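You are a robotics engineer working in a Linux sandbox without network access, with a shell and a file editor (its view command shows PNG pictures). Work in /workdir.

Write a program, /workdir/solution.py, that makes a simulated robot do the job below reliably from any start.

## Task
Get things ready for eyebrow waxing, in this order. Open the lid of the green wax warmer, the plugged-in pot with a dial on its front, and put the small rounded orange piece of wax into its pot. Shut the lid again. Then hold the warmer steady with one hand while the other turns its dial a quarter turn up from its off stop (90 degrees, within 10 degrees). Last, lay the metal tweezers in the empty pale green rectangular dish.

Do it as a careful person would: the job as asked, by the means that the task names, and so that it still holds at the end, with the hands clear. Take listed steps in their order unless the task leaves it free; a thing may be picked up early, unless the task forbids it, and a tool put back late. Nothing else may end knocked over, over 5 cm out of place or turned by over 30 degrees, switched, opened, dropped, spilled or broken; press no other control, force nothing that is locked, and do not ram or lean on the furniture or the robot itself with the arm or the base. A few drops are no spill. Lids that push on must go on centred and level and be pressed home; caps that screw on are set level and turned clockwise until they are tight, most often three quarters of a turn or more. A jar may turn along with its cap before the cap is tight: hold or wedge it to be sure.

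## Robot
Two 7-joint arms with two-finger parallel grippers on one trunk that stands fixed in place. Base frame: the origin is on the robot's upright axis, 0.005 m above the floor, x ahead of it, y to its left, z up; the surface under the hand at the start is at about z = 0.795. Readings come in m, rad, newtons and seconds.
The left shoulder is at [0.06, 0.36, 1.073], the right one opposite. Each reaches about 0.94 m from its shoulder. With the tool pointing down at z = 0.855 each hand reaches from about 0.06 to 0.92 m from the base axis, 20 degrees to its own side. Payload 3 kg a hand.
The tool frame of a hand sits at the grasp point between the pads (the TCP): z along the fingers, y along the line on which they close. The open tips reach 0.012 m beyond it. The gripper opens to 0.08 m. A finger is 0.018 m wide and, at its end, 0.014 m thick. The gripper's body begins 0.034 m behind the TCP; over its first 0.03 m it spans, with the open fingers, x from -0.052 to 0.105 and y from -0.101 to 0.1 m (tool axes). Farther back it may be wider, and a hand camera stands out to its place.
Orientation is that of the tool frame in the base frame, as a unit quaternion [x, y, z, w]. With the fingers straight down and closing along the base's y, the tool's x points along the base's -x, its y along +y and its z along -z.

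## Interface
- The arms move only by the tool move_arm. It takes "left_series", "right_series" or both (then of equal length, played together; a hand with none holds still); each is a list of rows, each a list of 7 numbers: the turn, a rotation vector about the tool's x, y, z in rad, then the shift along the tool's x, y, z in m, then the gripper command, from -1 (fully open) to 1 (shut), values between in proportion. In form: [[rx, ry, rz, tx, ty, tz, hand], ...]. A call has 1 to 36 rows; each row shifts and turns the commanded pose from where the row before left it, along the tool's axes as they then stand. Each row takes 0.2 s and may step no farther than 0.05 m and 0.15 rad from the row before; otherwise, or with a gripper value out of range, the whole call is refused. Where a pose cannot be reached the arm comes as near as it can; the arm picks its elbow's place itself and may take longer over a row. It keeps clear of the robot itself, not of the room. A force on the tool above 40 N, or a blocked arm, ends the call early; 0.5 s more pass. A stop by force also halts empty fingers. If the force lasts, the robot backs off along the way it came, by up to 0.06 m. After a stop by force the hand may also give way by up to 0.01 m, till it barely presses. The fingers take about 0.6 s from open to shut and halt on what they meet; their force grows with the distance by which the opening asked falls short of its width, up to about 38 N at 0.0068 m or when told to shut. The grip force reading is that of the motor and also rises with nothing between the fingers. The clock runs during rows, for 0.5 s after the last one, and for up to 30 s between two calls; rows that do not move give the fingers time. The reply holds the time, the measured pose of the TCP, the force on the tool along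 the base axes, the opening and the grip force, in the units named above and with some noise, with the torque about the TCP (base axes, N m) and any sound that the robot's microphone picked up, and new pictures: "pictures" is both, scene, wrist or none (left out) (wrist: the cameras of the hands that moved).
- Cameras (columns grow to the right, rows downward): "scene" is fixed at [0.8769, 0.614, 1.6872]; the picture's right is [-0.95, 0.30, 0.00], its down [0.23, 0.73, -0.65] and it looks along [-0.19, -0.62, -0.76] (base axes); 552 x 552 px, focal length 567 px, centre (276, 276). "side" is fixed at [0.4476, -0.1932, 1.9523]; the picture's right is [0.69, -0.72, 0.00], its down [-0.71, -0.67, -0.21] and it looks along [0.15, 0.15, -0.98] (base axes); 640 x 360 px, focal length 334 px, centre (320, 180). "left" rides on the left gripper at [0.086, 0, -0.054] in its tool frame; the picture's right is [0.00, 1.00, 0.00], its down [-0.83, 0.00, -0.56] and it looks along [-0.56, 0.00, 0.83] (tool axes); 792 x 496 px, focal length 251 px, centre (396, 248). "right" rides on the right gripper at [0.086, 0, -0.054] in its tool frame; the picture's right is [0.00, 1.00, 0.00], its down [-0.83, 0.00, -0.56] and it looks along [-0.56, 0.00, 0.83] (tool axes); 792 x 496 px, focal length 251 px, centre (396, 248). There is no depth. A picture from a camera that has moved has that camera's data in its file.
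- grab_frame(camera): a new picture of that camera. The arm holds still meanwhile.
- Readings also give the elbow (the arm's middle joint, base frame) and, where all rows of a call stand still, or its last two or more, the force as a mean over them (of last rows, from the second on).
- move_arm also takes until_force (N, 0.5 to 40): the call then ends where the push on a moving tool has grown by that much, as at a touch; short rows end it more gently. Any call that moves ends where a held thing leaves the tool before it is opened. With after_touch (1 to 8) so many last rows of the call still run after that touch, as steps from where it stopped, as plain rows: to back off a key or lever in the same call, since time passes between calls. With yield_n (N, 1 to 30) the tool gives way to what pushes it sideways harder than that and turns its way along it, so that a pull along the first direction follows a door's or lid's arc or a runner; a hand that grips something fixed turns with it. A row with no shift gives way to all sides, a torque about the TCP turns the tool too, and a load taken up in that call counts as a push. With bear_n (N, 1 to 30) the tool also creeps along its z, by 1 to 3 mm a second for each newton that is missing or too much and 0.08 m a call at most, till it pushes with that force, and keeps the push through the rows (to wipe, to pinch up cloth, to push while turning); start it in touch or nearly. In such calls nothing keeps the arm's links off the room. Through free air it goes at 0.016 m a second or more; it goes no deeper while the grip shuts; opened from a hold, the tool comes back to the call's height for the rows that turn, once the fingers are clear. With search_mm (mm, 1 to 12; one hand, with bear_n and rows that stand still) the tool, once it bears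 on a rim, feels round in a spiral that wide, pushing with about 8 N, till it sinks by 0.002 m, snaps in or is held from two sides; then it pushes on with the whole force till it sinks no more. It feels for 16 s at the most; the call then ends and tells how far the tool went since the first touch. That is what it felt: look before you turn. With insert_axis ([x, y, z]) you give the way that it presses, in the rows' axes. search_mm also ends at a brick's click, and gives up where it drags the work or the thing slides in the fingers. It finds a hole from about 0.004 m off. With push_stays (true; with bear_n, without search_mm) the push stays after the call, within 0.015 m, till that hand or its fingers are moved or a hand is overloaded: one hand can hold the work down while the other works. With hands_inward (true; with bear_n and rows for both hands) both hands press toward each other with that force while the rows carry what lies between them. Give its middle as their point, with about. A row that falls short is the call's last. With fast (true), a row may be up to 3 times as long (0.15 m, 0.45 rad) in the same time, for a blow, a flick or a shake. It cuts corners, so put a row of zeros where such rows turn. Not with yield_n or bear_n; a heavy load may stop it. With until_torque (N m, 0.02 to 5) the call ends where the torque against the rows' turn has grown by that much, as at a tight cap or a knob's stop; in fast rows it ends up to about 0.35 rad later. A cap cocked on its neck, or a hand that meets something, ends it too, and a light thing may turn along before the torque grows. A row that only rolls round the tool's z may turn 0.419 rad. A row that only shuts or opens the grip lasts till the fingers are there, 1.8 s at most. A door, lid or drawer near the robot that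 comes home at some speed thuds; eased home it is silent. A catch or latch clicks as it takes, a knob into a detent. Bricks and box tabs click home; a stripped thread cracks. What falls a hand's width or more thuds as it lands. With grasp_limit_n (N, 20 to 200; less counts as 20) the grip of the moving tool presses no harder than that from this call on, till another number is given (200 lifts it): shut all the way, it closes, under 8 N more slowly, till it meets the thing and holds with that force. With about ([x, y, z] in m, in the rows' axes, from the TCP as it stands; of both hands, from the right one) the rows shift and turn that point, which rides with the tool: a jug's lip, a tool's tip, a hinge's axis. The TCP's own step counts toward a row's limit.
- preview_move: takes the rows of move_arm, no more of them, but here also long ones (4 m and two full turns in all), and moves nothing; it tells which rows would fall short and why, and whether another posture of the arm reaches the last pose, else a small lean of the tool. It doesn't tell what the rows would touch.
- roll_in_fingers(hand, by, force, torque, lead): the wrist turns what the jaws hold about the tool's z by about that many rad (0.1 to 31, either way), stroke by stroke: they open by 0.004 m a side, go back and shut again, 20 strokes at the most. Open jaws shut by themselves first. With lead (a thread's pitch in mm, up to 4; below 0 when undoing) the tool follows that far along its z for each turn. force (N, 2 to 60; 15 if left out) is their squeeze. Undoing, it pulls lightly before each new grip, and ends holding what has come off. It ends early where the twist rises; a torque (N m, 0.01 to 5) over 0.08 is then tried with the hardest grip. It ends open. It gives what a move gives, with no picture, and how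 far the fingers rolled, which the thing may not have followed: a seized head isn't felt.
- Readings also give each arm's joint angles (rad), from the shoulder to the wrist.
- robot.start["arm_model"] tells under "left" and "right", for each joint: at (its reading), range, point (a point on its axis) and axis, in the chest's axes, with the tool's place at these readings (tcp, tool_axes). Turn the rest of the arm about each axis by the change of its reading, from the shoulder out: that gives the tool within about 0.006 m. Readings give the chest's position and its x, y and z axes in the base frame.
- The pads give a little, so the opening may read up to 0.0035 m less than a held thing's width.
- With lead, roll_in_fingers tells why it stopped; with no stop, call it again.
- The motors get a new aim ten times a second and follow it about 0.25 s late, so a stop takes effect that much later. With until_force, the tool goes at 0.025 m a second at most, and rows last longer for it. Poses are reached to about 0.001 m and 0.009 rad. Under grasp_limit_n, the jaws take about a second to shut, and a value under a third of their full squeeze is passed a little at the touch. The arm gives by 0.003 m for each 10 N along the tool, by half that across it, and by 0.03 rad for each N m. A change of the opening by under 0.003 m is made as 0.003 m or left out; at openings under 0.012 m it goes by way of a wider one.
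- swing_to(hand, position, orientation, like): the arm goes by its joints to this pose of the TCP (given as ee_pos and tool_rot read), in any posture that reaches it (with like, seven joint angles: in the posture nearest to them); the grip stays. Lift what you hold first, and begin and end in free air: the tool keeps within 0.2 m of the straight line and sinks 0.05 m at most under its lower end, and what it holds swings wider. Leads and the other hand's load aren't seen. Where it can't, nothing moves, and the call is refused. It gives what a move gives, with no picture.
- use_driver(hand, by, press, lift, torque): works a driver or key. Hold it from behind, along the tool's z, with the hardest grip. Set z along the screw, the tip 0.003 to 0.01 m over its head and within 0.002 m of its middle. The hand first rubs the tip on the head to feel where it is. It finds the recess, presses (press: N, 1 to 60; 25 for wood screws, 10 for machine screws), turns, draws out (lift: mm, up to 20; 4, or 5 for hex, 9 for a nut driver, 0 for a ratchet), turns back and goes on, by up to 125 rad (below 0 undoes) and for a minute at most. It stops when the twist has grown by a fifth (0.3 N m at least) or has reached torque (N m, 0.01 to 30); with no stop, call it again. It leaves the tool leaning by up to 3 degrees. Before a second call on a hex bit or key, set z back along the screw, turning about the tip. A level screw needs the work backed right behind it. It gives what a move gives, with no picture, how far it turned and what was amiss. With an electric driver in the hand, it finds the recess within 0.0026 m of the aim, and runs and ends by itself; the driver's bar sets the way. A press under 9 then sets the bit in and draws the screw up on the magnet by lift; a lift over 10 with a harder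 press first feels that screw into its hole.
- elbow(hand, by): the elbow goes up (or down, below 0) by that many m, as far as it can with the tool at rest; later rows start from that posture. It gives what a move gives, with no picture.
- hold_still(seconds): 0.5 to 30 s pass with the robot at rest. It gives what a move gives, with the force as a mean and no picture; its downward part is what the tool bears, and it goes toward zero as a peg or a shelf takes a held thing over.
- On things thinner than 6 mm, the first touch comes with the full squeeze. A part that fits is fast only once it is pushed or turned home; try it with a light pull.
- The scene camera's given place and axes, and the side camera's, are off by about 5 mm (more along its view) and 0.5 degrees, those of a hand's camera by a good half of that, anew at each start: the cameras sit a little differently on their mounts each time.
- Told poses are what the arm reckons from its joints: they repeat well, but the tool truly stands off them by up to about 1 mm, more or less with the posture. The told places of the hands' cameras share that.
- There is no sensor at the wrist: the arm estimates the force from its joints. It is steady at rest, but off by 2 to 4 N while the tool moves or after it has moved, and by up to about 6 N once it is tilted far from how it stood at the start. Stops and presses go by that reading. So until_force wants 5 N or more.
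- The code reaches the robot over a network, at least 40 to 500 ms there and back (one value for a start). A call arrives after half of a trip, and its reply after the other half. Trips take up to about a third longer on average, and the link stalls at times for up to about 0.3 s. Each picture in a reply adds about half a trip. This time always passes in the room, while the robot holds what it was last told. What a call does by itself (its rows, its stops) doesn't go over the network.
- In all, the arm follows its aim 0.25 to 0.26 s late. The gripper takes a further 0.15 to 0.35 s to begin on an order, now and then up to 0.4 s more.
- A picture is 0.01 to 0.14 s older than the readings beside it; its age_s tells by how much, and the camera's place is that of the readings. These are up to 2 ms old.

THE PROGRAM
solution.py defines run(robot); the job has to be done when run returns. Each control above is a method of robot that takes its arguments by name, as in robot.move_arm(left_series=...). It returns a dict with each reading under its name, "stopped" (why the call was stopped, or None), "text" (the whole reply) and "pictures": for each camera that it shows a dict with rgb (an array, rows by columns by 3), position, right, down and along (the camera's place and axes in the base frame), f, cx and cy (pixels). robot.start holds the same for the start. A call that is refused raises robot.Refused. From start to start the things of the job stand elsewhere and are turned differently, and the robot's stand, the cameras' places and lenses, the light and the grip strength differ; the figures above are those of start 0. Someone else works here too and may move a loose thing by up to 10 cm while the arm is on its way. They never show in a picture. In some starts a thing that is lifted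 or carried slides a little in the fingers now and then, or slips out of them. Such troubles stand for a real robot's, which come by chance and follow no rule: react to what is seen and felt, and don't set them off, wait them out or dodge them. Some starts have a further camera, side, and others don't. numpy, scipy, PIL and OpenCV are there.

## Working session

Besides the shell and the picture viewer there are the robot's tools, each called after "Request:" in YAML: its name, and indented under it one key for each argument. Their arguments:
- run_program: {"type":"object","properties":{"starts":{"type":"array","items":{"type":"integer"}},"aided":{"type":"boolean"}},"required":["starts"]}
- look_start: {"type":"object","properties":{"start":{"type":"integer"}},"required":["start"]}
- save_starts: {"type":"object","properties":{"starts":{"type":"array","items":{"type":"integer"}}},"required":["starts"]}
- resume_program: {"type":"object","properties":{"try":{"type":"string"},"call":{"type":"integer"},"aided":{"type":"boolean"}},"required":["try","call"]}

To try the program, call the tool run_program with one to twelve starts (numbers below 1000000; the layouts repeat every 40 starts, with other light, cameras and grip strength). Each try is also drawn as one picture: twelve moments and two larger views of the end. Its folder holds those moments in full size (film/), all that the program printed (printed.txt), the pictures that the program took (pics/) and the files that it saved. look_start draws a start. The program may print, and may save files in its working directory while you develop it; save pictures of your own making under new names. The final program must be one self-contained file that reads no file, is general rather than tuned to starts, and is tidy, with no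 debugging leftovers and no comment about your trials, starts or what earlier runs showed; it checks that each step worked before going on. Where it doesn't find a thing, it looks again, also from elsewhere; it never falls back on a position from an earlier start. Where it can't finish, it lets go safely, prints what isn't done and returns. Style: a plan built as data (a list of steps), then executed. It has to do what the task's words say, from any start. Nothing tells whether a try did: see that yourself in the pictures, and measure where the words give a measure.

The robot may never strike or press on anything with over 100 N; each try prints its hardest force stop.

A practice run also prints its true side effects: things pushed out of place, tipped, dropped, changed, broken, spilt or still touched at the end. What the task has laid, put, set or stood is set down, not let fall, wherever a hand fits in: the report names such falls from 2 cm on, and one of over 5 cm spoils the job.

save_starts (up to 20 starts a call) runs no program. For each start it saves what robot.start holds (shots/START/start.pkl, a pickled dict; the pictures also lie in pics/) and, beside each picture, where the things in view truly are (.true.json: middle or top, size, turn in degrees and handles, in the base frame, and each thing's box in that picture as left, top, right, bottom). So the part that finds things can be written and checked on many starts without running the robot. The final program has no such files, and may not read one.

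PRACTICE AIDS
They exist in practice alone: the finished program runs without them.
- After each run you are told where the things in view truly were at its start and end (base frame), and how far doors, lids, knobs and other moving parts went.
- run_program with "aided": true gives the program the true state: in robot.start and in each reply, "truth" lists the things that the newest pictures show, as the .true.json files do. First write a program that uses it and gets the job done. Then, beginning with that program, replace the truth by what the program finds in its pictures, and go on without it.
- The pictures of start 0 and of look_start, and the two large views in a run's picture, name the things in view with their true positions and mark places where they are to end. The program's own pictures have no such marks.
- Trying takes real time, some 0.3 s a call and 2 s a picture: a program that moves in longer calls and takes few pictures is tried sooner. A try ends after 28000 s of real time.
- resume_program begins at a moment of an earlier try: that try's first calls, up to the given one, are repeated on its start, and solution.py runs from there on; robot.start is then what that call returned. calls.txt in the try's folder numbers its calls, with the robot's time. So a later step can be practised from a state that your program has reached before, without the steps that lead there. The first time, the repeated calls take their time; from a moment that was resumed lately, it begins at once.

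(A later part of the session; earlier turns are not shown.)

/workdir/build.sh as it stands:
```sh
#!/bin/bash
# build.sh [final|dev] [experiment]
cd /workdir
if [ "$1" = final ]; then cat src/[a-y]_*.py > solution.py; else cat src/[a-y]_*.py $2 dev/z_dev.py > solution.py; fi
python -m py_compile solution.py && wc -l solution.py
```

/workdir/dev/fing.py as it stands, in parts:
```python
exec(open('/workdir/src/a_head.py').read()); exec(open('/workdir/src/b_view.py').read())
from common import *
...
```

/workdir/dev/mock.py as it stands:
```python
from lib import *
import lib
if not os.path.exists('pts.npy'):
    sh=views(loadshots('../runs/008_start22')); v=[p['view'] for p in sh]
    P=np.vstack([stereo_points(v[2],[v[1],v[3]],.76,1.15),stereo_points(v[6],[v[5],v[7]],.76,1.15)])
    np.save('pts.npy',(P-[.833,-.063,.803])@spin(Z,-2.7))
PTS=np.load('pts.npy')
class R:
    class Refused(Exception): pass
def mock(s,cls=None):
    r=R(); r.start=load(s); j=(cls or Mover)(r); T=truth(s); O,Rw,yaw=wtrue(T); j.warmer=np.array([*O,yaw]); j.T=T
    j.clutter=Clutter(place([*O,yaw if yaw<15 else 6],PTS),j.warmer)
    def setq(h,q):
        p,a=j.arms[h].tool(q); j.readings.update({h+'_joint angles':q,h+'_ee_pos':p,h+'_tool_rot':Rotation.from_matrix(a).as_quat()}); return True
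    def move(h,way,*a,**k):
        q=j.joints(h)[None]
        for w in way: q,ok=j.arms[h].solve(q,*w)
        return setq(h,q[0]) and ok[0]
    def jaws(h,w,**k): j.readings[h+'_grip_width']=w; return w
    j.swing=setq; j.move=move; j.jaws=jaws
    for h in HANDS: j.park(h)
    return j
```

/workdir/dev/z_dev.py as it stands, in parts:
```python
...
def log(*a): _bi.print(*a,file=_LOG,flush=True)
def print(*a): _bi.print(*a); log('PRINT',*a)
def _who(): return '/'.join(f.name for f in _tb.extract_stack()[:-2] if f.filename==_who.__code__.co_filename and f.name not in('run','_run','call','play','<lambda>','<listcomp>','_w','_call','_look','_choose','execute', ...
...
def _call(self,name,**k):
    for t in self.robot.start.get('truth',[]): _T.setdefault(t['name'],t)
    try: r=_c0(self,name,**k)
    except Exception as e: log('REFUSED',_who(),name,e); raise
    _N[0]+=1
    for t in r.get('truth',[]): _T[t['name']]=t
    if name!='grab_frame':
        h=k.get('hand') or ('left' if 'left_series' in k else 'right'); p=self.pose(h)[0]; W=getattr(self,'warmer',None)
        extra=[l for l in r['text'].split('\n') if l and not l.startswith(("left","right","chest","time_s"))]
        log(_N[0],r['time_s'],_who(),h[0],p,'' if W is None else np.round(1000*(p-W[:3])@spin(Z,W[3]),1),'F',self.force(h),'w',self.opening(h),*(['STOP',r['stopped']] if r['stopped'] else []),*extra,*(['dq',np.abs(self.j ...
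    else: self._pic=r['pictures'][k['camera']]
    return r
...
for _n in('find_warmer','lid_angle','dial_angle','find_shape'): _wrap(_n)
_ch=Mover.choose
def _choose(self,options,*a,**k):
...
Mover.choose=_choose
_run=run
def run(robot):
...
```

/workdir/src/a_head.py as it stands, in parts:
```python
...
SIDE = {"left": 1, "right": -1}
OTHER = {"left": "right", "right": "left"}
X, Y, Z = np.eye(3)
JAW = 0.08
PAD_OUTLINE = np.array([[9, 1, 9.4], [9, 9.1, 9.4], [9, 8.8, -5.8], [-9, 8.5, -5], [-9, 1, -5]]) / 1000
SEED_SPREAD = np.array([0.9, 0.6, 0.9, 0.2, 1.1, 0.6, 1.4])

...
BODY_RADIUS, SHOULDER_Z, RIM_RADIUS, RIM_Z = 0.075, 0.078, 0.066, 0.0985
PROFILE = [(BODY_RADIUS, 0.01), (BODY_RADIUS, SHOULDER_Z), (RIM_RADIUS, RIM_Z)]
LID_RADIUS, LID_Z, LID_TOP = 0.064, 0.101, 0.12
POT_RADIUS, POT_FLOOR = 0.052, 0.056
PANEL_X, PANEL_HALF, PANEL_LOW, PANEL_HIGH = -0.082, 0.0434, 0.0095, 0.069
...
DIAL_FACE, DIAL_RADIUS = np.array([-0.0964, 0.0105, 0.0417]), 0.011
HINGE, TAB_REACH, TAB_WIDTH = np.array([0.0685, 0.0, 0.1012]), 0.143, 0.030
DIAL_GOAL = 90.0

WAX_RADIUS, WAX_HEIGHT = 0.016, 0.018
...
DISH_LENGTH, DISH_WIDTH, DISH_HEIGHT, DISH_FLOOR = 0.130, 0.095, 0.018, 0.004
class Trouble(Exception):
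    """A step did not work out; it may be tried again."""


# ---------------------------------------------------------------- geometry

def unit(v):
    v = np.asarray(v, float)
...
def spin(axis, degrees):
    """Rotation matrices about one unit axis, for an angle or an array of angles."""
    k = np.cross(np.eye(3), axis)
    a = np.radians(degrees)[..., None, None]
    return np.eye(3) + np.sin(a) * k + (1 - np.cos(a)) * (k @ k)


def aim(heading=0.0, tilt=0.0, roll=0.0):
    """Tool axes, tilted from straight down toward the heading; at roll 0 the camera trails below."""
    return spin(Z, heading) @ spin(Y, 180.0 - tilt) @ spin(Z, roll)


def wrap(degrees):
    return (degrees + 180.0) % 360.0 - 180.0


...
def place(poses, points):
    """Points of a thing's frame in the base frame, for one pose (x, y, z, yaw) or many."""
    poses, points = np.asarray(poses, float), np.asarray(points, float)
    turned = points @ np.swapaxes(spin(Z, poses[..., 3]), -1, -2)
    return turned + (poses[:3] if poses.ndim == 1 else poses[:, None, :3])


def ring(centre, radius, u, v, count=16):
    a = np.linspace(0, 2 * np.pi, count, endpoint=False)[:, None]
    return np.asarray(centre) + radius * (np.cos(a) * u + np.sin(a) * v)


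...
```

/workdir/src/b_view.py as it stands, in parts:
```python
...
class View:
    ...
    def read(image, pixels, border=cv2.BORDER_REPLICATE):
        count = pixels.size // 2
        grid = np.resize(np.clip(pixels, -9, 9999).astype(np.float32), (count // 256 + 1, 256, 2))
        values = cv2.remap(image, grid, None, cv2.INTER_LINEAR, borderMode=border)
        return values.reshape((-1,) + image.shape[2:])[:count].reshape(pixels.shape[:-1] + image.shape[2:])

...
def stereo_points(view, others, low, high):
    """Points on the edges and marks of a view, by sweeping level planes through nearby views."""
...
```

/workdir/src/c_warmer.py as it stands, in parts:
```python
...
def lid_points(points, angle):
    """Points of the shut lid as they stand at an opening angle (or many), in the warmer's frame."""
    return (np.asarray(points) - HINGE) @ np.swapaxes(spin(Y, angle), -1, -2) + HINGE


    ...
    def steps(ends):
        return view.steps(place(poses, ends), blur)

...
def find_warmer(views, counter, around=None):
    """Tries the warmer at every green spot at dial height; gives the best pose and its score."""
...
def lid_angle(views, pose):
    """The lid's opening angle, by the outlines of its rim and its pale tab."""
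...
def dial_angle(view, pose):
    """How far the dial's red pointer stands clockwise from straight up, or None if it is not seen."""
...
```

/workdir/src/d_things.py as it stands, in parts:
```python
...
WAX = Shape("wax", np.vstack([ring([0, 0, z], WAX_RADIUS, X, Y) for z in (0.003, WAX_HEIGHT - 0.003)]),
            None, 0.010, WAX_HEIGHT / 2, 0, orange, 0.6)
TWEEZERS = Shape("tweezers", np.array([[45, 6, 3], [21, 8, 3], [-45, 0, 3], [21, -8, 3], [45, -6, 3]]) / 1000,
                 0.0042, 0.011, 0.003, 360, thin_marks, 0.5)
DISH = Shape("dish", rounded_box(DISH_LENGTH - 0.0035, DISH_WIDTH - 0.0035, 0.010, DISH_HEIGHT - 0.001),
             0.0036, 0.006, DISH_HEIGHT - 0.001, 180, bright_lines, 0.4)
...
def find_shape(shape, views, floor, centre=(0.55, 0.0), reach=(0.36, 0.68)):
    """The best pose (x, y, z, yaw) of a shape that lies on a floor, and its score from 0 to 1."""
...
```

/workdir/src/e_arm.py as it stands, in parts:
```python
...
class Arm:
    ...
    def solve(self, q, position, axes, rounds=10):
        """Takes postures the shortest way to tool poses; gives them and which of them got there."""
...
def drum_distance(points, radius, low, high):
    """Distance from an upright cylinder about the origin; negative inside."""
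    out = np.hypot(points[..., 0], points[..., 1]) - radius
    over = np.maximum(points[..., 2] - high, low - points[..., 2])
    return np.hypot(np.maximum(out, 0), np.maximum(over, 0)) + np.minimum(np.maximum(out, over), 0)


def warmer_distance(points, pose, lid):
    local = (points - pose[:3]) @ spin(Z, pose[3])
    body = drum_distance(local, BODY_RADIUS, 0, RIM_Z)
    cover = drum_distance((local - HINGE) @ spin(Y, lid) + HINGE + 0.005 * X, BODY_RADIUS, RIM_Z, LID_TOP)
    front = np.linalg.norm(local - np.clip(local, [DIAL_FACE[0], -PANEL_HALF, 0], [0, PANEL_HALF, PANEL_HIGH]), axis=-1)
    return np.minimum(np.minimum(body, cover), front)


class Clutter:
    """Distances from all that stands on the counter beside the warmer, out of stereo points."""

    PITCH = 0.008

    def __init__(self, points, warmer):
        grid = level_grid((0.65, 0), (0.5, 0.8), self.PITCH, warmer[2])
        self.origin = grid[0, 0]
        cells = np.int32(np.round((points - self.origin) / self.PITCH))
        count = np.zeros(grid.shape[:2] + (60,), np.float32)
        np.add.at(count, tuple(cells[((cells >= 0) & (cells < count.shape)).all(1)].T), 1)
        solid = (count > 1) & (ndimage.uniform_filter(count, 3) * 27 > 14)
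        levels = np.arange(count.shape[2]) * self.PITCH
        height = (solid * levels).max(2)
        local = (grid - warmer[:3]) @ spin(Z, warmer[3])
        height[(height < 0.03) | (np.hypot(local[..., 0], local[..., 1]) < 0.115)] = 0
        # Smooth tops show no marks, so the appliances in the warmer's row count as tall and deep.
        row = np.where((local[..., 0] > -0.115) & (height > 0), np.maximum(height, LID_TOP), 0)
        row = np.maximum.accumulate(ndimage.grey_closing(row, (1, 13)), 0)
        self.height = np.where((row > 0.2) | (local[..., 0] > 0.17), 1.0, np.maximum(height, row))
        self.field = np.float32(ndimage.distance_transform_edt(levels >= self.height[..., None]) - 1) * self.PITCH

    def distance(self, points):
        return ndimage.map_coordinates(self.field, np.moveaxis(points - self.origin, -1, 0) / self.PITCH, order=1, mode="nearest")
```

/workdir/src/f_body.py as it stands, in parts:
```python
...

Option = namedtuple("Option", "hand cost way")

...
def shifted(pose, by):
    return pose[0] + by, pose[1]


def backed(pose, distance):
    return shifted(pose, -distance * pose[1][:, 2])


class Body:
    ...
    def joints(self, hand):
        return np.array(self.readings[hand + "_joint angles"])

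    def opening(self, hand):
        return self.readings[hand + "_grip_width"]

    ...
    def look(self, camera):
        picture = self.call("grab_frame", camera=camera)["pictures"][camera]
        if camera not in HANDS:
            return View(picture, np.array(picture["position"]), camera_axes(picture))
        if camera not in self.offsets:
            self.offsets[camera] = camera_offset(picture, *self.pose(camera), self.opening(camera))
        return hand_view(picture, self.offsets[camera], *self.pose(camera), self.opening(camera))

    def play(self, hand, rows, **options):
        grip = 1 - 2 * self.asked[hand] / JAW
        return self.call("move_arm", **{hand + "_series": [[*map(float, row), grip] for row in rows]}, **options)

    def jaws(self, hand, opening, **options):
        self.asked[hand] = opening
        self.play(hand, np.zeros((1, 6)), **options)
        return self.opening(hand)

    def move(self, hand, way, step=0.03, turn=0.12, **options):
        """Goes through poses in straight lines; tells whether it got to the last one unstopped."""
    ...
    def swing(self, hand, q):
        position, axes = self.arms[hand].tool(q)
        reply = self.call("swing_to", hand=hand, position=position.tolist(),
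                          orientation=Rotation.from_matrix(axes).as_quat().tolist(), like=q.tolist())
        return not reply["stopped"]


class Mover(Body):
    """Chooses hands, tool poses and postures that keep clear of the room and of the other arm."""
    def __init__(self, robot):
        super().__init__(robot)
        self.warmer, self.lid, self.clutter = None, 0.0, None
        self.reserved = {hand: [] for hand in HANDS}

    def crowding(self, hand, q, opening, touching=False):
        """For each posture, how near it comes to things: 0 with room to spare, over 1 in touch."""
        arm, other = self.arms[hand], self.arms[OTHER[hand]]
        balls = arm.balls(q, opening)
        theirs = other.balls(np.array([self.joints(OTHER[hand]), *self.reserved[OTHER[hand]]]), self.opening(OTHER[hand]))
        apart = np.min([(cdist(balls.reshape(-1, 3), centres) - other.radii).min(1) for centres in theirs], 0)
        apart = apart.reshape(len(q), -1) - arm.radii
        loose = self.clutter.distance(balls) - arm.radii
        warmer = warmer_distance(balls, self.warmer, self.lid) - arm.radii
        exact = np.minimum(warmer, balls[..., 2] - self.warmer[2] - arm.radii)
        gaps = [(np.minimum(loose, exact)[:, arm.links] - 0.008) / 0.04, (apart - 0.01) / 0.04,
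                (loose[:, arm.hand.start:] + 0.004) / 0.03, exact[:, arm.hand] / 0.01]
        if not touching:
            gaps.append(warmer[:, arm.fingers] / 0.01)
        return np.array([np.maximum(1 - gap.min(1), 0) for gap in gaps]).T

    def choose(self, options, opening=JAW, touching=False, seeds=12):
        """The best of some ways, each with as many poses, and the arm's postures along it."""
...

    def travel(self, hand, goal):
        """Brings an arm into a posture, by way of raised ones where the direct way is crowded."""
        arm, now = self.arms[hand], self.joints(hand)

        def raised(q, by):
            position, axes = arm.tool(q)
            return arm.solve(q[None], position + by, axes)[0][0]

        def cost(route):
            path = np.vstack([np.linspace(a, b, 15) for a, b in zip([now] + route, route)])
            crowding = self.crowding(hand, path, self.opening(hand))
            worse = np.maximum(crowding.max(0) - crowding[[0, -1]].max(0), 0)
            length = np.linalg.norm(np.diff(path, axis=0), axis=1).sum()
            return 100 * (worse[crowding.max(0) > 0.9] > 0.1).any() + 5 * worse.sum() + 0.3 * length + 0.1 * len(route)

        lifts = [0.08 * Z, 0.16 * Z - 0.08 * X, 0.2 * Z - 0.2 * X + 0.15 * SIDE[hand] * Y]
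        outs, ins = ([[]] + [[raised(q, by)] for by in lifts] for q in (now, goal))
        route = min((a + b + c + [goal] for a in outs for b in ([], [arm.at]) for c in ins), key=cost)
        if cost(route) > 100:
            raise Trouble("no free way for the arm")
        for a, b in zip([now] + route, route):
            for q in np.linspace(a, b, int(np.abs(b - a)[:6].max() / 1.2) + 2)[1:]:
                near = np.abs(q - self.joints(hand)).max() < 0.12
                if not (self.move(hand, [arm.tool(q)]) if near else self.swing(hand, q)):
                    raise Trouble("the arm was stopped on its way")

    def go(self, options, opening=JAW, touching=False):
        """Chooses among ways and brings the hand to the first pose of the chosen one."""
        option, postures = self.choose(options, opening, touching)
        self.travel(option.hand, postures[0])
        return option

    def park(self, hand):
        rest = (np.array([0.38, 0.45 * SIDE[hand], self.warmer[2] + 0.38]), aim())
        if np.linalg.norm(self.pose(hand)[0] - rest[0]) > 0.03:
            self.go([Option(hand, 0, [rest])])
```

```bash
cd /workdir && python - <<'EOF'
p='/workdir/src/f_body.py'; s=open(p).read()
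s=s.replace('''        self.reserved = {hand: [] for hand in HANDS}
''','')
i=s.index("    def crowding"); j=s.index("    def travel")
s=s[:i]+'''    def arms_crowding(self, hand, balls, theirs):
        """How near one arm's balls, in many postures, come to those of the other arm."""
        apart = (cdist(balls.reshape(-1, 3), theirs) - self.arms[OTHER[hand]].radii).min(1)
        return np.maximum(1.25 - (apart.reshape(len(balls), -1) - self.arms[hand].radii).min(1) / 0.04, 0)

    def crowding(self, hand, q, opening, touching=False):
        """For each posture, how near its parts come to things: 0 with room to spare, over 1 in touch."""
        arm, other = self.arms[hand], OTHER[hand]
        balls = arm.balls(q, opening)
        theirs = self.arms[other].balls(self.joints(other)[None], self.opening(other))[0]
        loose = self.clutter.distance(balls) - arm.radii
        warmer = warmer_distance(balls, self.warmer, self.lid) - arm.radii
        exact = np.minimum(warmer, balls[..., 2] - self.warmer[2] - arm.radii)
        gaps = [(np.minimum(loose, exact)[:, arm.links] - 0.008) / 0.04,
                (loose[:, arm.hand.start:] + 0.004) / 0.03, exact[:, arm.hand] / 0.008]
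        if not touching:
            gaps.append(warmer[:, arm.fingers] / 0.02)
        return np.array([np.maximum(1 - gap.min(1), 0) for gap in gaps] + [self.arms_crowding(hand, balls, theirs)]).T

    def rank(self, options, opening=JAW, touching=False, seeds=12):
        """The ways that an arm can follow, best first, with its postures. All have as many poses."""
        ranking = []
        for hand in sorted({option.hand for option in options}):
            arm, now = self.arms[hand], self.joints(hand)
            mine = [option for option in options if option.hand == hand]
            which = np.repeat(np.arange(len(mine)), seeds)
            q = np.clip(arm.at + np.random.default_rng(1).normal(size=(len(which), 7)) * SEED_SPREAD, arm.low, arm.high)
            q[::seeds] = now
            trace, worst = np.zeros((len(q), 0, 7)), 0.0
            for poses in zip(*[option.way for option in mine]):
                position, axes = (np.array(part)[which] for part in zip(*poses))
                q, reached = arm.solve(q, position, axes, 10 if trace.size else 25)
                stiff = 1.15 - np.minimum(q - arm.low, arm.high - q).min(1) / 0.25
                worst = np.maximum(worst, np.c_[self.crowding(hand, q, opening, touching), stiff])
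                keep = reached & (worst.max(1) < 1)
                trace, q, worst, which = np.hstack([trace, q[:, None]])[keep], q[keep], worst[keep], which[keep]
                if not keep.any():
                    break
            strain = 0.1 * np.linalg.norm(trace[:, 0] - now, axis=1) + 0.05 * np.linalg.norm(trace[:, 0] - arm.at, axis=1)
            strain += 0.15 * (np.abs(trace[:, 0] - now).max(1) > NEAR_POSTURE)
            ranking += [mine[i]._replace(cost=mine[i].cost + extra, postures=postures)
                        for i, extra, postures in zip(which, strain + 2 * (worst ** 2).sum(1), trace)]
        return sorted(ranking, key=lambda option: option.cost)

'''+s[j:]
s=s.replace('''        option, postures = self.choose(options, opening, touching)
        self.travel(option.hand, postures[0])
        return option
''','''        ranking = self.rank(options, opening, touching, seeds=max(8, 240 // len(options)))
        if not ranking:
            raise Trouble("no arm gets there with room to spare")
        self.travel(ranking[0].hand, ranking[0].postures[0])
        return ranking[0]
''')
s=s.replace('namedtuple("Option", "hand cost way")','namedtuple("Option", "hand cost way detail postures", defaults=(None, None))')
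s=s.replace(".max() < 0.12",".max() < NEAR_POSTURE")
open(p,'w').write(s)
p='/workdir/src/a_head.py'; s=open(p).read()
s=s.replace("SEED_SPREAD =","NEAR_POSTURE = 0.15\nSEED_SPREAD =").replace("JAW = 0.08\n","JAW, TIP, GRIP = 0.08, 0.012, 20\nROUGH_COUNTER = 0.795\n")
open(p,'w').write(s)
p='/workdir/src/e_arm.py'; s=open(p).read()
i=s.index("    body = drum_distance"); j=s.index("class Clutter")
s=s[:i]+'''    slope = (np.hypot(local[..., 0], local[..., 1]) - RIM_RADIUS) * SHOULDER_NORMAL[0] + (local[..., 2] - RIM_Z) * SHOULDER_NORMAL[2]
    body = np.maximum(drum_distance(local, BODY_RADIUS, 0, RIM_Z), slope)
    cover = drum_distance((local - HINGE) @ spin(Y, lid) + HINGE + 0.007 * X, LID_RADIUS + 0.008, RIM_Z, LID_TOP - 0.003)
    panel = np.linalg.norm(local - np.clip(local, [PANEL_X, -PANEL_HALF, 0], [0, PANEL_HALF, PANEL_HIGH]), axis=-1)
    dial = np.linalg.norm(local - DIAL_FACE - 0.007 * X, axis=-1) - 0.013
    return np.min([body, cover, panel, dial], 0)


'''+s[j:]
open(p,'w').write(s)
p='/workdir/src/a_head.py'; s=open(p).read()
s=s.replace("LID_RADIUS, LID_Z,","SHOULDER_NORMAL = np.array([0.91, 0.0, 0.41])\nLID_RADIUS, LID_Z,")
open(p,'w').write(s)
p='/workdir/dev/z_dev.py'; s=open(p).read()
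i=s.index("_ch=Mover.choose"); j=s.index("_run=run")
s=s[:i]+'''_ch=Mover.rank
def _choose(self,options,*a,**k):
    t=_tm.process_time(); r=_ch(self,options,*a,**k)
    if r: o=r[0]; log('   rank',_who(),len(options),len(r),o.hand,'cost %.2f'%o.cost,o.detail,'crowd',self.crowding(o.hand,o.postures,*a[:2]).max(0).round(2),'q',o.postures[0].round(2),'%.1fs'%(_tm.process_time()-t))
    else: log('   rank',_who(),'NONE')
    return r
Mover.rank=_choose
'''+s[j:]
s=s.replace("*(['STOP',r['stopped']] if r['stopped'] else []),*extra","*(['STOP',r['stopped'][11:75]] if r['stopped'] else []),*[e[:150] for e in extra if not e.startswith('stopped')]")
open(p,'w').write(s)
EOF
cat > src/g_job.py <<'EOF'

# ---------------------------------------------------------------- the job

def tip_drop(tilt):
    """How far the lowest edge of the fingertips lies under the TCP."""
    return TIP * np.cos(np.radians(tilt)) + 0.009 * abs(np.sin(np.radians(tilt)))


class Job(Mover):
    """The steps. Each one looks before it acts and raises Trouble unless it sees that it worked."""

    def __init__(self, robot):
        super().__init__(robot)
        self.overview, self.surveys, self.searches = [], 0, 0

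    def at(self, point, axes):
        """A tool pose, given in the warmer's frame."""
        return place(self.warmer, point), spin(Z, self.warmer[3]) @ axes

    def prefer(self, options, opening=JAW, touching=False):
        """The options of the hand that suits best, as if the other were away; that one is then parked."""
        self.ignore_other = True
        try:
            ranking = self.rank(options, opening, touching, seeds=max(6, 240 // len(options)))
        finally:
            self.ignore_other = False
        if not ranking:
            raise Trouble("no arm gets there with room to spare")
        self.park(OTHER[ranking[0].hand])
        return ranking[0].hand

    # ------------------------------------------------------------ looking

    def survey(self):
        """Finds the warmer and maps what stands around it."""
        aside = (0.0, 0.09, -0.05)[self.surveys % 3]
        self.surveys += 1
        views = {hand: [] for hand in HANDS}
        for hand in HANDS:
            self.jaws(hand, JAW)
            stations = [(np.array([x, (y + aside) * SIDE[hand], ROUGH_COUNTER + z]), aim(0, 15))
                        for x, y, z in ((0.55, 0.2, 0.485), (0.5, 0.2, 0.455), (0.5, 0.265, 0.455))]
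            if self.clutter:
                self.park(OTHER[hand])
                self.go([Option(hand, 0, stations)])
            for station in stations:
                self.move(hand, [station], step=0.045)
                views[hand].append(self.look(hand))
        nearest = [views[hand][i] for i in (2, 1) for hand in HANDS]
        pose, quality = find_warmer(nearest, ROUGH_COUNTER)
        if quality < WARMER_LEAST - 0.05:
            raise Trouble("the wax warmer is not to be seen")
        self.warmer, self.lid = pose, lid_angle(nearest, pose)
        points = [stereo_points(seen[1], seen[::2], pose[2] - 0.04, pose[2] + 0.35) for seen in views.values()]
        self.clutter = Clutter(np.vstack(points), pose)

    def see_warmer(self, hand):
        """Measures the warmer from where the hand is; gives the view."""
        view = self.look(hand)
        pose, quality = find_warmer([view], self.warmer[2], self.warmer)
        if quality < WARMER_LEAST:
            raise Lost("the wax warmer is no longer where it was")
        self.warmer = pose
        return view

    def face_warmer(self, hand):
        """Looks at the warmer from in front, and measures its pose and its lid."""
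        self.jaws(hand, JAW)
        for _ in range(3):
            before = self.warmer
            height = 0.2 if self.lid < 45 else 0.23
            self.go([Option(hand, 0, [self.at([-0.13, 0, height], aim(0, tilt))], tilt) for tilt in (30, 38, 46)])
            view = self.see_warmer(hand)
            self.lid = lid_angle([view], self.warmer)
            if not has_moved(before, self.warmer):
                break
        return view

    def search(self, shape):
        """Finds a loose thing on the counter, looking from other places until it shows."""
        for x, y, z in ((0.42, 0.22, 0.36), (0.55, 0.18, 0.30), (0.36, 0.4, 0.30), (0.66, 0.2, 0.36)):
            if not self.overview:
                for hand in HANDS:
                    self.park(hand)
                for hand in HANDS:
                    self.go([Option(hand, 0, [(np.array([x, y * SIDE[hand], self.warmer[2] + z]), aim())])])
                    self.overview.append(self.look(hand))
            pose, quality = find_shape(shape, self.overview, self.warmer[2])
            if quality > shape.least:
                return pose
            self.overview = []
        raise Trouble(f"the {shape.name} is not to be seen")

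    def approach(self, shape, pose, hand, options, opening):
        """Brings the hand over a loose thing, following it if it has been moved; gives the way on."""
        for _ in range(4):
            self.go(options(pose, [hand]), opening)
            before = pose
            pose, quality = find_shape(shape, [self.look(hand)], pose[2], pose[:2], (0.18, 0.18))
            if quality < shape.least:
                break
            if not has_moved(before, pose, shape.symmetry):
                return pose, self.go(options(pose, [hand]), opening)
        self.overview = []
        raise Trouble(f"the {shape.name} is no longer where it was")

    # ------------------------------------------------------------ lid

    def lid_options(self, goals, hands):
        options = []
        for hand, (number, goal), low, high in itertools.product(hands, enumerate(goals), (42, 52), (62, 74, 86)):
            way = []
            for share in np.linspace(0, 1, 9):
                angle = self.lid + share * (goal - self.lid)
                # A shrinking arc bears down on the light warmer instead of lifting it.
                reach = TAB_REACH - (0.0035 * share ** 2 if goal > self.lid else 0.001 * min(1, 4 * share))
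                axes = aim(0, low + (high - low) * angle / 90)
                way.append(backed(self.at(lid_points(HINGE - reach * X, angle), axes), 0.008))
            cost = 0.3 * number + abs(low - 52) / 100 + abs(high - 74) / 100
            options.append(Option(hand, cost, [backed(way[0], 0.04), *way, backed(way[-1], 0.04)], (goal, low, high)))
        return options

    def swing_lid(self, hand, goals):
        """Pinches the lid's tab from both sides and leads it round the hinge to one of some angles."""
        self.jaws(hand, TAB_WIDTH + 0.018)
        for _ in range(3):
            before = self.warmer
            self.go(self.lid_options(goals, [hand]), self.asked[hand], True)
            if self.lid < 45:
                self.see_warmer(hand)
            if not has_moved(before, self.warmer):
                break
        chosen = self.go(self.lid_options(goals, [hand]), self.asked[hand], True)
        if not self.move(hand, chosen.way[:2], step=0.005, until_force=8):
            raise Trouble("the fingers met something on their way to the lid's tab")
        if abs(self.jaws(hand, 0, grasp_limit_n=GRIP) - TAB_WIDTH) > 0.006:
            raise Trouble("the fingers missed the lid's tab")
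        self.move(hand, chosen.way[2:-2], step=0.01)
        self.move(hand, chosen.way[-2:-1], step=0.004, until_force=12)
        self.lid = max(chosen.detail[0], 0)
        self.jaws(hand, TAB_WIDTH + 0.014)
        self.move(hand, chosen.way[-1:], step=0.015)

    def open_lid(self):
        goals = (96, 92, 88, 84, 80)
        hand = self.prefer(self.lid_options(goals, HANDS), TAB_WIDTH, True)
        self.face_warmer(hand)
        if self.lid < LID_OPEN:
            self.swing_lid(hand, goals)
            self.face_warmer(hand)
        if self.lid < LID_OPEN:
            raise Trouble(f"the lid stands at {self.lid:.0f} degrees")

    def shut_lid(self):
        hand = self.prefer(self.lid_options([-1.5], HANDS), TAB_WIDTH, True)
        self.face_warmer(hand)
        self.swing_lid(hand, [-1.5])
        self.face_warmer(hand)
        if self.lid > LID_SHUT:
            raise Trouble(f"the lid stands at {self.lid:.0f} degrees")

    # ------------------------------------------------------------ wax

    def pot_options(self, hands):
        options = []
        for hand, heading, tilt, z in itertools.product(hands, (0, 12, 24), (14, 22, 30, 38), (0.078, 0.082, 0.086, 0.09)):
            axes = aim(-heading * SIDE[hand], tilt)
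            way = [self.at(point, axes) for point in ([-0.04, 0, 0.2], [-0.008, 0, z + 0.05], [-0.002, 0, z])]
            options.append(Option(hand, 150 * (z - 0.078) + tilt / 100, way, (heading, tilt, z)))
        return options

    def wax_options(self, pose, hands):
        options = []
        for hand, heading, tilt in itertools.product(hands, range(-180, 180, 30), (0, 12, 22, -15, -30)):
            grasp = (pose[:3] + (0.005 + tip_drop(tilt)) * Z, aim(heading, tilt))
            grasp = shifted(grasp, -0.005 * grasp[1][:, 2] * [1, 1, 0])
            way = [shifted(grasp, z * Z) for z in (0.11, 0.06, 0.03, 0)]
            options.append(Option(hand, abs(tilt - 10) / 60 + abs(heading) / 600, way, (heading, tilt)))
        return options

    def load_wax(self):
        pose = self.search(WAX)
        hand = self.prefer(self.pot_options(HANDS), 2 * WAX_RADIUS, True)
        self.jaws(hand, JAW)
        pose, chosen = self.approach(WAX, pose, hand, self.wax_options, WAX_OPENING)
        self.jaws(hand, WAX_OPENING)
        if not (self.move(hand, chosen.way[:3], step=0.02) and self.move(hand, chosen.way[3:], step=0.005, until_force=8)):
            raise Trouble("the fingers met something on their way to the wax")
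        self.jaws(hand, 0, grasp_limit_n=GRIP)
        self.move(hand, chosen.way[:1], step=0.02)
        self.check_grip(hand, WAX, 0.012)
        for _ in range(3):
            before = self.warmer
            self.go(self.pot_options([hand]), 2 * WAX_RADIUS, True)
            self.check_grip(hand, WAX, 0.012)
            self.see_warmer(hand)
            if not has_moved(before, self.warmer):
                break
        chosen = self.go(self.pot_options([hand]), 2 * WAX_RADIUS, True)
        self.move(hand, chosen.way[:2], step=0.02)
        self.move(hand, chosen.way[2:], step=0.005, until_force=7)
        self.check_grip(hand, WAX, 0.012)
        self.jaws(hand, self.opening(hand) + 0.008)
        self.move(hand, chosen.way[1::-1], step=0.015)
        self.jaws(hand, JAW)
        pose, quality = find_shape(WAX, [self.look(hand)], self.warmer[2] + POT_FLOOR, self.warmer[:2], (0.08, 0.08))
        if quality < WAX.least or np.linalg.norm(pose[:2] - self.warmer[:2]) > POT_RADIUS:
            raise Trouble("the wax is not to be seen in the pot")

    def check_grip(self, hand, shape, least):
        self.overview = []
        if self.opening(hand) < least:
            raise Trouble(f"the {shape.name} is not in the fingers")

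    # ------------------------------------------------------------ dial

    def dial_pose(self, tilt, lean):
        """The grip on the dial, camera up, leaning clockwise about the dial's axis."""
        turn = spin(X, lean)
        return self.at(DIAL_FACE * [0, 1, 1] + turn @ [PANEL_X - 0.0025 - tip_drop(90 - tilt), 0, 0.001], turn @ aim(0, tilt, 180))

    def dial_options(self, hands):
        options = []
        for hand, tilt, (low, high) in itertools.product(hands, (38, 45, 52, 60), LEANS):
            middle = self.dial_pose(tilt, (low + high) / 2)
            way = [shifted(middle, spin(Z, self.warmer[3]) @ [-0.12, 0, 0.075]), backed(middle, 0.035),
                   self.dial_pose(tilt, low), self.dial_pose(tilt, high)]
            options.append(Option(hand, 12 / (high - low), way, (tilt, low, high)))
        return options

    def hold_options(self, hand):
        """Ways to set the shut fingertips down on the warmer's shoulder, on the hand's own side."""
        corners = np.array([[x, y, TIP] for x in (-0.009, 0.009) for y in (-0.014, 0.014)])
        options = []
        for detail in np.random.default_rng(2).uniform([55, -90, 5, -180], [140, 25, 52, 180], (1500, 4)):
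            around, heading, tilt, roll = detail * [SIDE[hand], SIDE[hand], 1, SIDE[hand]]
            axes, normal = aim(heading, tilt, roll), spin(Z, around) @ SHOULDER_NORMAL
            if axes[:, 2] @ normal < -0.33:
                tips = corners @ axes.T
                touch = self.at(spin(Z, around) @ HOLD_POINT - tips[np.argmin(tips @ normal)], axes)
                options.append(Option(hand, 0, [touch, shifted(touch, 0.045 * Z)], detail))
        return options

    def share_out(self):
        """The way of the holding hand that leaves the most room for the other at the dial."""
        best = (np.inf, None)
        for hand in HANDS:
            holds = self.rank(self.hold_options(hand), 0, True, seeds=3)[:900]
            if not holds:
                continue
            balls = self.arms[hand].balls(np.array([hold.postures[0] for hold in holds]), 0)
            seen = set()
            for turn in self.rank(self.dial_options([OTHER[hand]]), DIAL_OPENING, True):
                if turn.detail not in seen:
                    seen.add(turn.detail)
                    theirs = self.arms[turn.hand].balls(turn.postures, DIAL_OPENING)
                    crowding = np.max([self.arms_crowding(hand, balls, centres) for centres in theirs], 0)
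                    cost = turn.cost + np.array([hold.cost for hold in holds]) + np.where(crowding < 1, 4 * crowding ** 2, np.inf)
                    if cost.min() < best[0]:
                        best = (cost.min(), holds[cost.argmin()])
        if best[1] is None:
            raise Trouble("there is no room for both hands at the warmer")
        return best[1]

    def steady(self, hold):
        touch, above = hold.way
        self.jaws(hold.hand, 0)
        self.travel(hold.hand, hold.postures[1])
        self.move(hold.hand, [above, shifted(touch, -0.012 * Z)], step=0.004, until_force=6)
        self.play(hold.hand, np.zeros((8, 6)), bear_n=9, push_stays=True, insert_axis=(-Z @ touch[1]).tolist())

    def read_dial(self, hand):
        self.jaws(hand, JAW)
        self.go(self.dial_options([hand]), DIAL_OPENING, True)
        angle = dial_angle(self.see_warmer(hand), self.warmer)
        if angle is None:
            raise Trouble("the dial's pointer is not to be seen")
        return angle

    def turn_dial(self):
        for hand in HANDS:
            self.park(hand)
        hold = self.share_out()
        hand = OTHER[hold.hand]
        self.steady(hold)
        for _ in range(4):
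            missing = DIAL_GOAL - self.read_dial(hand)
            if abs(missing) < 4:
                break
            self.jaws(hand, DIAL_OPENING)
            chosen = self.go(self.dial_options([hand]), DIAL_OPENING, True)
            tilt, low, high = chosen.detail
            count = int(abs(missing) / (high - low)) + 1
            leans = (low + high) / 2 + np.linspace(-0.5, 0.5, 5) * missing / count
            stroke = [self.dial_pose(tilt, lean) for lean in leans]
            self.move(hand, [chosen.way[1], backed(stroke[0], 0.025)], step=0.02)
            if not self.move(hand, stroke[:1], step=0.004, until_force=8):
                raise Trouble("the fingers met something on their way to the dial")
            for number in range(count):
                if number:
                    self.move(hand, stroke[-2::-1])
                if abs(self.jaws(hand, 0, grasp_limit_n=GRIP) - 2 * DIAL_RADIUS) > 0.006:
                    raise Trouble("the fingers missed the dial")
                self.move(hand, stroke[1:], turn=0.08)
                self.jaws(hand, DIAL_OPENING)
            self.move(hand, [backed(stroke[-1], 0.025), chosen.way[1], chosen.way[0]], step=0.02)
        self.move(hold.hand, hold.way[1:], step=0.015)
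        if abs(missing) > 7:
            raise Trouble(f"the dial is {missing:.0f} degrees off")

    # ------------------------------------------------------------ tweezers

    def level_options(self, pose, hands, height):
        """Ways straight down onto a long thing, with the fingers closing across it."""
        options = []
        for hand, heading, tilt in itertools.product(hands, (0, 180), (0, 15, -15)):
            grasp = (pose[:3] + (height + tip_drop(tilt)) * Z, aim(pose[3] + heading, tilt))
            options.append(Option(hand, abs(tilt) / 8, [shifted(grasp, z * Z) for z in (0.12, 0.06, 0.022, 0)], (heading, tilt)))
        return options

    def lay_tweezers(self):
        dish, pose = self.search(DISH), self.search(TWEEZERS)
        picks = lambda pose, hands: self.level_options(pose, hands, 0)
        lays = lambda pose, hands: self.level_options(pose, hands, DISH_FLOOR)
        hand = self.prefer([Option(a.hand, a.cost + b.cost, [a.way[-1], a.way[0], b.way[0], b.way[-1]])
                            for a in picks(pose, HANDS) for b in lays(dish, [a.hand])], TWEEZERS_OPENING)
        self.jaws(hand, JAW)
        pose, chosen = self.approach(TWEEZERS, pose, hand, picks, TWEEZERS_OPENING)
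        self.jaws(hand, TWEEZERS_OPENING)
        self.move(hand, chosen.way[:3], step=0.02)
        self.move(hand, [shifted(chosen.way[3], -0.005 * Z)], step=0.003, until_force=6)
        self.move(hand, [shifted(self.pose(hand), 0.001 * Z)])
        self.jaws(hand, 0, grasp_limit_n=GRIP)
        self.move(hand, chosen.way[:1], step=0.02)
        self.check_grip(hand, TWEEZERS, 0.002)
        dish, chosen = self.approach(DISH, dish, hand, lays, 0.02)
        self.check_grip(hand, TWEEZERS, 0.002)
        self.move(hand, chosen.way[:3], step=0.02)
        self.move(hand, [shifted(chosen.way[3], -0.005 * Z)], step=0.003, until_force=6)
        self.move(hand, [shifted(self.pose(hand), 0.001 * Z)])
        self.jaws(hand, 0.028)
        self.move(hand, chosen.way[:1], step=0.02)
        self.jaws(hand, JAW)
        view = self.look(hand)
        dish, _ = find_shape(DISH, [view], dish[2], dish[:2], (0.18, 0.18))
        pose, quality = find_shape(TWEEZERS, [view], dish[2] + DISH_FLOOR, dish[:2], (0.09, 0.09))

EOF
cat > src/h_plan.py <<'EOF'

# ---------------------------------------------------------------- the plan

Step = namedtuple("Step", "name action tries")

PLAN = [
    Step("find the wax warmer", Job.survey, 1),
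    Step("open the warmer's lid", Job.open_lid, 1),
    Step("put the wax into the pot", Job.load_wax, 1),
    Step("shut the lid", Job.shut_lid, 1),
    Step("hold the warmer and turn its dial", Job.turn_dial, 1),
    Step("lay the tweezers in the dish", Job.lay_tweezers, 1),
]


def run(robot):
    job = Job(robot)
    for step in PLAN:
        try:
            step.action(job)
        except (Trouble, robot.Refused) as trouble:
            print(step.name, trouble)
            return
EOF
python - <<'EOF'
p='/workdir/src/a_head.py'; s=open(p).read()
s=s.replace("DIAL_GOAL = 90.0\n","""HOLD_POINT = np.array([0.0695, 0.0, 0.087])
WARMER_LEAST, LID_OPEN, LID_SHUT, DIAL_GOAL = 0.4, 75.0, 3.0, 90.0
LEANS = [(-16, 16), (-20, 4), (-4, 20), (-24, -5), (5, 24)]
WAX_OPENING, DIAL_OPENING, TWEEZERS_OPENING = 0.052, 0.036, 0.036
""")
s=s.replace('''tried again."""
''','''tried again."""


class Lost(Trouble):
    """The warmer has to be found anew."""
''')
s=s.replace("def ring(",'''def has_moved(before, after, symmetry=360):
    turned = abs(wrap((after[3] - before[3]) * 360 / symmetry)) * symmetry / 360 if symmetry else 0
    return np.linalg.norm(after[:2] - before[:2]) > 0.015 or turned > 12


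def ring(''')
open(p,'w').write(s)
p='/workdir/src/f_body.py'; s=open(p).read()
s=s.replace("None, 0.0, None\n","None, 0.0, None\n        self.ignore_other = False\n").replace("[self.arms_crowding(hand, balls, theirs)]","[self.arms_crowding(hand, balls, theirs) * (not self.ignore_other)]")
open(p,'w').write(s)
EOF
./build.sh dev; cd dev; cat > tp.py <<'EOF'
from mock import *
for s in map(int,sys.argv[1:]):
    j=mock(s,Job); j.lid=j.T['wax warmer lid']['now']; print(s,j.warmer,end=' ')
    def show(n,O,w,t):
        r=j.rank(O,w,t,8); out=[]
        for h in HANDS:
            o=[x for x in r if x.hand==h][:1]; out.append(f"{h[0]} {o[0].cost:.1f} {o[0].detail}" if o else h[0]+' -')
        print('|',n,*out,end=' '); return r
    r=show('lid',j.lid_options((96,92,88,84,80),HANDS),.04,True); j.lid=r[0].detail[0] if r else 80
    show('pot',j.pot_options(HANDS),.032,True)
    show('wax',j.wax_options(np.array([*j.T['wax block']['centre'][:2],j.warmer[2],0]),HANDS),.052,False)
    j.lid=0; t=time.time()
    try:
        h=j.share_out(); print('| hold',h.hand,round(h.cost,1),h.detail.round(),round(time.time()-t),end=' '); j.jaws(h.hand,0); j.swing(h.hand,h.postures[0]); g=OTHER[h.hand]
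        o=j.go(j.dial_options([g]),.036,True); print(o.detail,j.crowding(g,o.postures,.036,True).max(0))
    except Trouble as e: print(e)
EOF
(OMP_NUM_THREADS=1 python tp.py 22 0 1 6 11 3 > o1 & OMP_NUM_THREADS=1 python tp.py 35 33 38 18 32 17 > o2; wait); cat o1 o2
```

```text
1154 solution.py
22 [ 0.83 -0.06  0.8  -2.68] | lid l 0.9 (92, 52, 74) r 0.6 (96, 52, 74) | pot l 1.7 (24, 30, 0.082) r 0.6 (12, 14, 0.078) | wax l 0.4 (0, 12) r 0.5 (0, 12) | hold left 1.1 [  72.  -33.   30. -111.] 6 (60, -16, 16) [0.39 0.91 0.   0.54]
0 [ 0.88  0.03  0.8  -0.38] | lid l 1.2 (88, 52, 74) r 1.8 (80, 52, 74) | pot l 1.7 (24, 30, 0.082) r 2.7 (12, 38, 0.086) | wax l 0.4 (0, 12) r 1.6 (-150, -30) | hold right 1.1 [ 137.  -88.   15. -129.] 4 (52, -24, -5) [0.   0.   0.   0.99]
1 [ 0.88 -0.06  0.8  -4.99] | lid l - r 0.6 (96, 52, 74) | pot l - r 1.0 (12, 22, 0.078) | wax l 0.4 (0, 12) r 0.5 (0, 12) | hold right 2.3 [115. -52.   9. 125.] 4 (60, -24, -5) [0.   0.   0.35 0.66]
6 [ 0.79 -0.13  0.8  -6.11] | lid l 1.0 (92, 52, 62) r 0.8 (96, 42, 62) | pot l 1.0 (24, 22, 0.078) r 0.5 (0, 14, 0.078) | wax l 0.6 (30, 12) r 0.5 (0, 12) | hold left 2.2 [  74.  -54.   37. -136.] 5 (52, -20, 4) [0.   0.17 0.   0.53]
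11 [ 0.88 -0.05  0.79  0.76] | lid l - r 1.1 (92, 42, 62) | pot l - r 1.1 (12, 22, 0.078) | wax l 0.4 (0, 12) r 0.5 (0, 12) | hold right 2.2 [115. -52.   9. 125.] 4 (60, -24, -5) [0.   0.07 0.35 0.66]
3 [0.85 0.03 0.81 2.27] | lid l 0.7 (96, 42, 74) r 1.0 (92, 52, 74) | pot l 1.0 (24, 22, 0.078) r 1.5 (24, 22, 0.078) | wax l 0.4 (0, 12) r 0.5 (0, 12) | hold left 1.6 [ 64. -41.  26.  75.] 5 (52, -16, 16) [0.47 0.74 0.   0.29]
35 [0.88 0.03 0.81 4.17] | lid l 1.4 (88, 52, 62) r 2.4 (80, 42, 74) | pot l 1.7 (24, 30, 0.082) r 2.6 (12, 38, 0.086) | wax l 0.7 (0, -15) r 0.5 (0, 12) | hold right 2.8 [ 124.  -72.   33. -121.] 5 (60, -24, -5) [0.   0.07 0.35 0.73]
33 [ 0.85  0.14  0.8  25.1 ] | lid l 0.8 (96, 42, 74) r - | pot l 0.6 (24, 14, 0.078) r - | wax l 0.4 (0, 12) r 0.5 (30, 12) | hold left 1.0 [ 61. -44.  21.  81.] 3 (45, -24, -5) [0.78 0.03 0.   0.48]
38 [ 0.85 -0.12  0.81 -6.92] | lid l - r 0.8 (96, 42, 62) | pot l - r 0.6 (0, 14, 0.078) | wax l 0.4 (0, 12) r 0.4 (0, 12) | hold right 2.4 [102. -17.  28. 163.] 5 (60, -24, -5) [0.   0.01 0.35 0.6 ]
18 [0.84 0.08 0.8  5.69] | lid l 0.8 (96, 42, 62) r 1.9 (80, 52, 62) | pot l 0.6 (24, 14, 0.078) r 1.8 (12, 30, 0.082) | wax l 1.3 (90, 22) r 1.2 (90, 22) | hold left 0.9 [  56.  -54.   20. -122.] 5 (45, -24, -5) [0.15 0.   0.   0.67]
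32 [ 0.86 -0.11  0.8  -5.74] | lid l - r 0.8 (96, 42, 62) | pot l - r 0.6 (0, 14, 0.078) | wax l 0.6 (-60, 12) r 0.8 (-60, 12) | hold right 2.6 [102. -17.  28. 163.] 4 (60, -24, -5) [0.   0.1  0.35 0.6 ]
17 [ 0.86 -0.05  0.79  0.38] | lid l - r 0.8 (96, 52, 62) | pot l 2.6 (12, 38, 0.086) r 1.0 (0, 22, 0.078) | wax l 0.5 (-60, 12) r 0.7 (-30, 12) | hold right 2.2 [115. -52.   9. 125.] 5 (60, -24, -5) [0.   0.   0.35 0.66]
```

Request:
run_program:
  starts: [12,11]
  aided: true

```text
start 12: the program ran to its end; ended at 282 s after 152 calls; force stops 0; side effects: none; picture: runs/010_start12/film.png
truly, at the start (base frame, m): wax warmer lid middle [0.806, 0.02, 0.902], turned to -0.0 degrees (shut 0.0, open 100.0); wax block middle [0.403, 0.177, 0.802], turned 119.0 degrees; wax warmer middle [0.803, 0.019, 0.842], turned -86.0 degrees; wax warmer dial middle [0.716, 0.023, 0.834], turned to 0.0 degrees (shut 0.0, open 140.0); tweezers middle [0.489, 0.092, 0.796], turned 42.0 degrees; wax dish middle [0.452, -0.049, 0.802], turned 163.0 degrees; makeup mirror head middle [0.843, -0.218, 1.025], turned to 0.0 degrees (shut 0.0, open 40.0); dabber dish middle [0.591, -0.125, 0.883], slid to -0.0 (shut 0.0, open 0.004); polish remover dabber middle [0.591, -0.125, 0.835], turned -86.0 degrees; gel pot lid middle [0.598, -0.235, 0.82], turned -86.0 degrees; gel polish pot middle [0.598, -0.235, 0.804], turned -86.0 degrees; nail gel brush middle [0.655, -0.191, 0.798], turned 9.0 degrees; first false fingernail middle [0.603, -0.303, 0.813], turned -86.0 degrees; first false fingernail middle [0.653, -0.3, 0.813], turned -86.0 degrees; second false fingernail middle [0.604, -0.319, 0.813], turned -86.0 degrees; second false fingernail middle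 [0.654, -0.316, 0.813], turned -86.0 degrees
truly, at the end (base frame, m): wax warmer lid middle [0.789, 0.014, 0.902], turned to -0.0 degrees (shut 0.0, open 100.0); wax block middle [40.732, 20.341, -99.998], turned 113.0 degrees; wax warmer middle [0.787, 0.014, 0.842], turned -87.0 degrees; wax warmer dial middle [0.7, 0.019, 0.834], turned to 83.6 degrees (shut 0.0, open 140.0); tweezers middle [0.451, -0.047, 0.8], turned 74.0 degrees; wax dish middle [0.452, -0.049, 0.802], turned 163.0 degrees; dabber dish middle [0.591, -0.125, 0.883], slid to -0.0 (shut 0.0, open 0.004); polish remover dabber middle [0.591, -0.125, 0.835], turned -86.0 degrees; gel pot lid middle [0.598, -0.235, 0.82], turned -86.0 degrees; gel polish pot middle [0.598, -0.235, 0.804], turned -86.0 degrees; nail gel brush middle [0.655, -0.191, 0.798], turned 9.0 degrees; nail care drawer middle [0.51, 0.055, 0.652], slid to 0.0 (shut 0.0, open 0.425); first false fingernail middle [0.603, -0.303, 0.813], turned -86.0 degrees; hot roller middle [0.59, 0.229, 0.824], turned -86.0 degrees; second false fingernail middle [0.604, -0.319, 0.813], turned -86.0 degrees; first false fingernail middle [0.653, -0.3, 0.813], turned -86.0 degrees
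truly, parts that move: wax warmer lid turns from 0 (shut) to 100 (open) degrees: -0 at the start, -0 to 95.6 on the way, -0 at the end; wax warmer dial turns from 0 (shut) to 140 (open) degrees: 0 at the start, 0 to 90.4 on the way, 83.6 at the end; makeup mirror head turns from 0 (shut) to 40 (open) degrees: 0 at the start, 0 to 0 on the way, 0 at the end; dabber dish slides from 0 (shut) to 4 (open) mm: -0 at the start, -0 to -0 on the way, -0 at the end; roller set switch turns from -11 (shut) to 11 (open) degrees: -11 at the start, -11 to -11 on the way, -11 at the end; mirror light button slides from 0 (shut) to 2 (open) mm: -0 at the start, -0 to -0 on the way, -0 at the end; roller set lid turns from 0 (shut) to 92 (open) degrees: -0 at the start, -0 to -0 on the way, -0 at the end; sanitizer start button slides from 0 (shut) to 2 (open) mm: -0 at the start, -0 to -0 on the way, -0 at the end

start 11: the program ran to its end; ended at 82 s after 58 calls; force stops 0; side effects: none; picture: runs/010_start11/film.png
truly, at the start (base frame, m): wax warmer lid middle [0.885, -0.051, 0.915], turned to 11.9 degrees (shut 0.0, open 100.0); wax block middle [0.385, 0.036, 0.802], turned 151.0 degrees; wax warmer middle [0.879, -0.051, 0.842], turned -89.0 degrees; wax warmer dial middle [0.793, -0.042, 0.834], turned to 0.0 degrees (shut 0.0, open 140.0); tweezers middle [0.569, 0.087, 0.796], turned 51.0 degrees; wax dish middle [0.441, -0.386, 0.802], turned 73.0 degrees; makeup mirror head middle [0.87, -0.309, 1.025], turned to 0.0 degrees (shut 0.0, open 40.0); dabber dish middle [0.638, -0.175, 0.883], slid to -0.0 (shut 0.0, open 0.004); hand towel middle [0.745, -0.724, 1.385], its own corners [[0.872, -0.715, 1.265], [0.642, -0.691, 1.268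], [0.627, -0.731, 1.27], [0.853, -0.755, 1.272]], 14% lying open
truly, at the end (base frame, m): wax warmer lid middle [0.961, -0.048, 0.962], turned to 91.5 degrees (shut 0.0, open 100.0); wax block middle [0.888, -0.052, 0.852], turned 137.0 degrees; wax warmer middle [0.88, -0.051, 0.842], turned -88.0 degrees; wax warmer dial middle [0.794, -0.043, 0.834], turned to 0.0 degrees (shut 0.0, open 140.0); tweezers middle [0.569, 0.087, 0.796], turned 51.0 degrees; wax dish middle [0.441, -0.386, 0.802], turned 73.0 degrees; wax warmer cord middle [1.022, -0.153, 0.849]; makeup mirror head middle [0.87, -0.309, 1.025], turned to 0.0 degrees (shut 0.0, open 40.0); wax warmer plug middle [1.065, -0.208, 1.013], turned -96.0 degrees; dabber dish middle [0.638, -0.175, 0.883], slid to -0.0 (shut 0.0, open 0.004); hot roller set plug middle [1.092, 0.061, 1.013], turned -96.0 degrees; roller set switch middle [0.82, 0.159, 0.813], turned to -11.0 degrees (shut -11.0, open 11.0); hot roller set cord middle [1.041, 0.102, 0.846]; polish remover dabber middle [0.638, -0.175, 0.834], turned -96.0 degrees; roller set lid middle [0.903, 0.221, 0.883], turned to -0.0 degrees (shut 0.0, open 92.0); mirror light button middle [0.825, -0.304, 0.813], slid to -0.0 (shut 0.0, open 0.002)
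truly, parts that move: wax warmer lid turns from 0 (shut) to 100 (open) degrees: 11.9 at the start, 11.9 to 91.7 on the way, 91.5 at the end; wax warmer dial turns from 0 (shut) to 140 (open) degrees: 0 at the start, 0 to 0 on the way, 0 at the end; makeup mirror head turns from 0 (shut) to 40 (open) degrees: 0 at the start, 0 to 0 on the way, 0 at the end; dabber dish slides from 0 (shut) to 4 (open) mm: -0 at the start, -0 to -0 on the way, -0 at the end; roller set switch turns from -11 (shut) to 11 (open) degrees: -11 at the start, -11 to -11 on the way, -11 at the end; mirror light button slides from 0 (shut) to 2 (open) mm: -0 at the start, -0 to -0 on the way, -0 at the end; roller set lid turns from 0 (shut) to 92 (open) degrees: -0 at the start, -0 to -0 on the way, -0 at the end; fan timer dial turns from 0 (shut) to 270 (open) degrees: 0 at the start, 0 to 0 on the way, 0 at the end
shut the lid no arm gets there with room to spare
```

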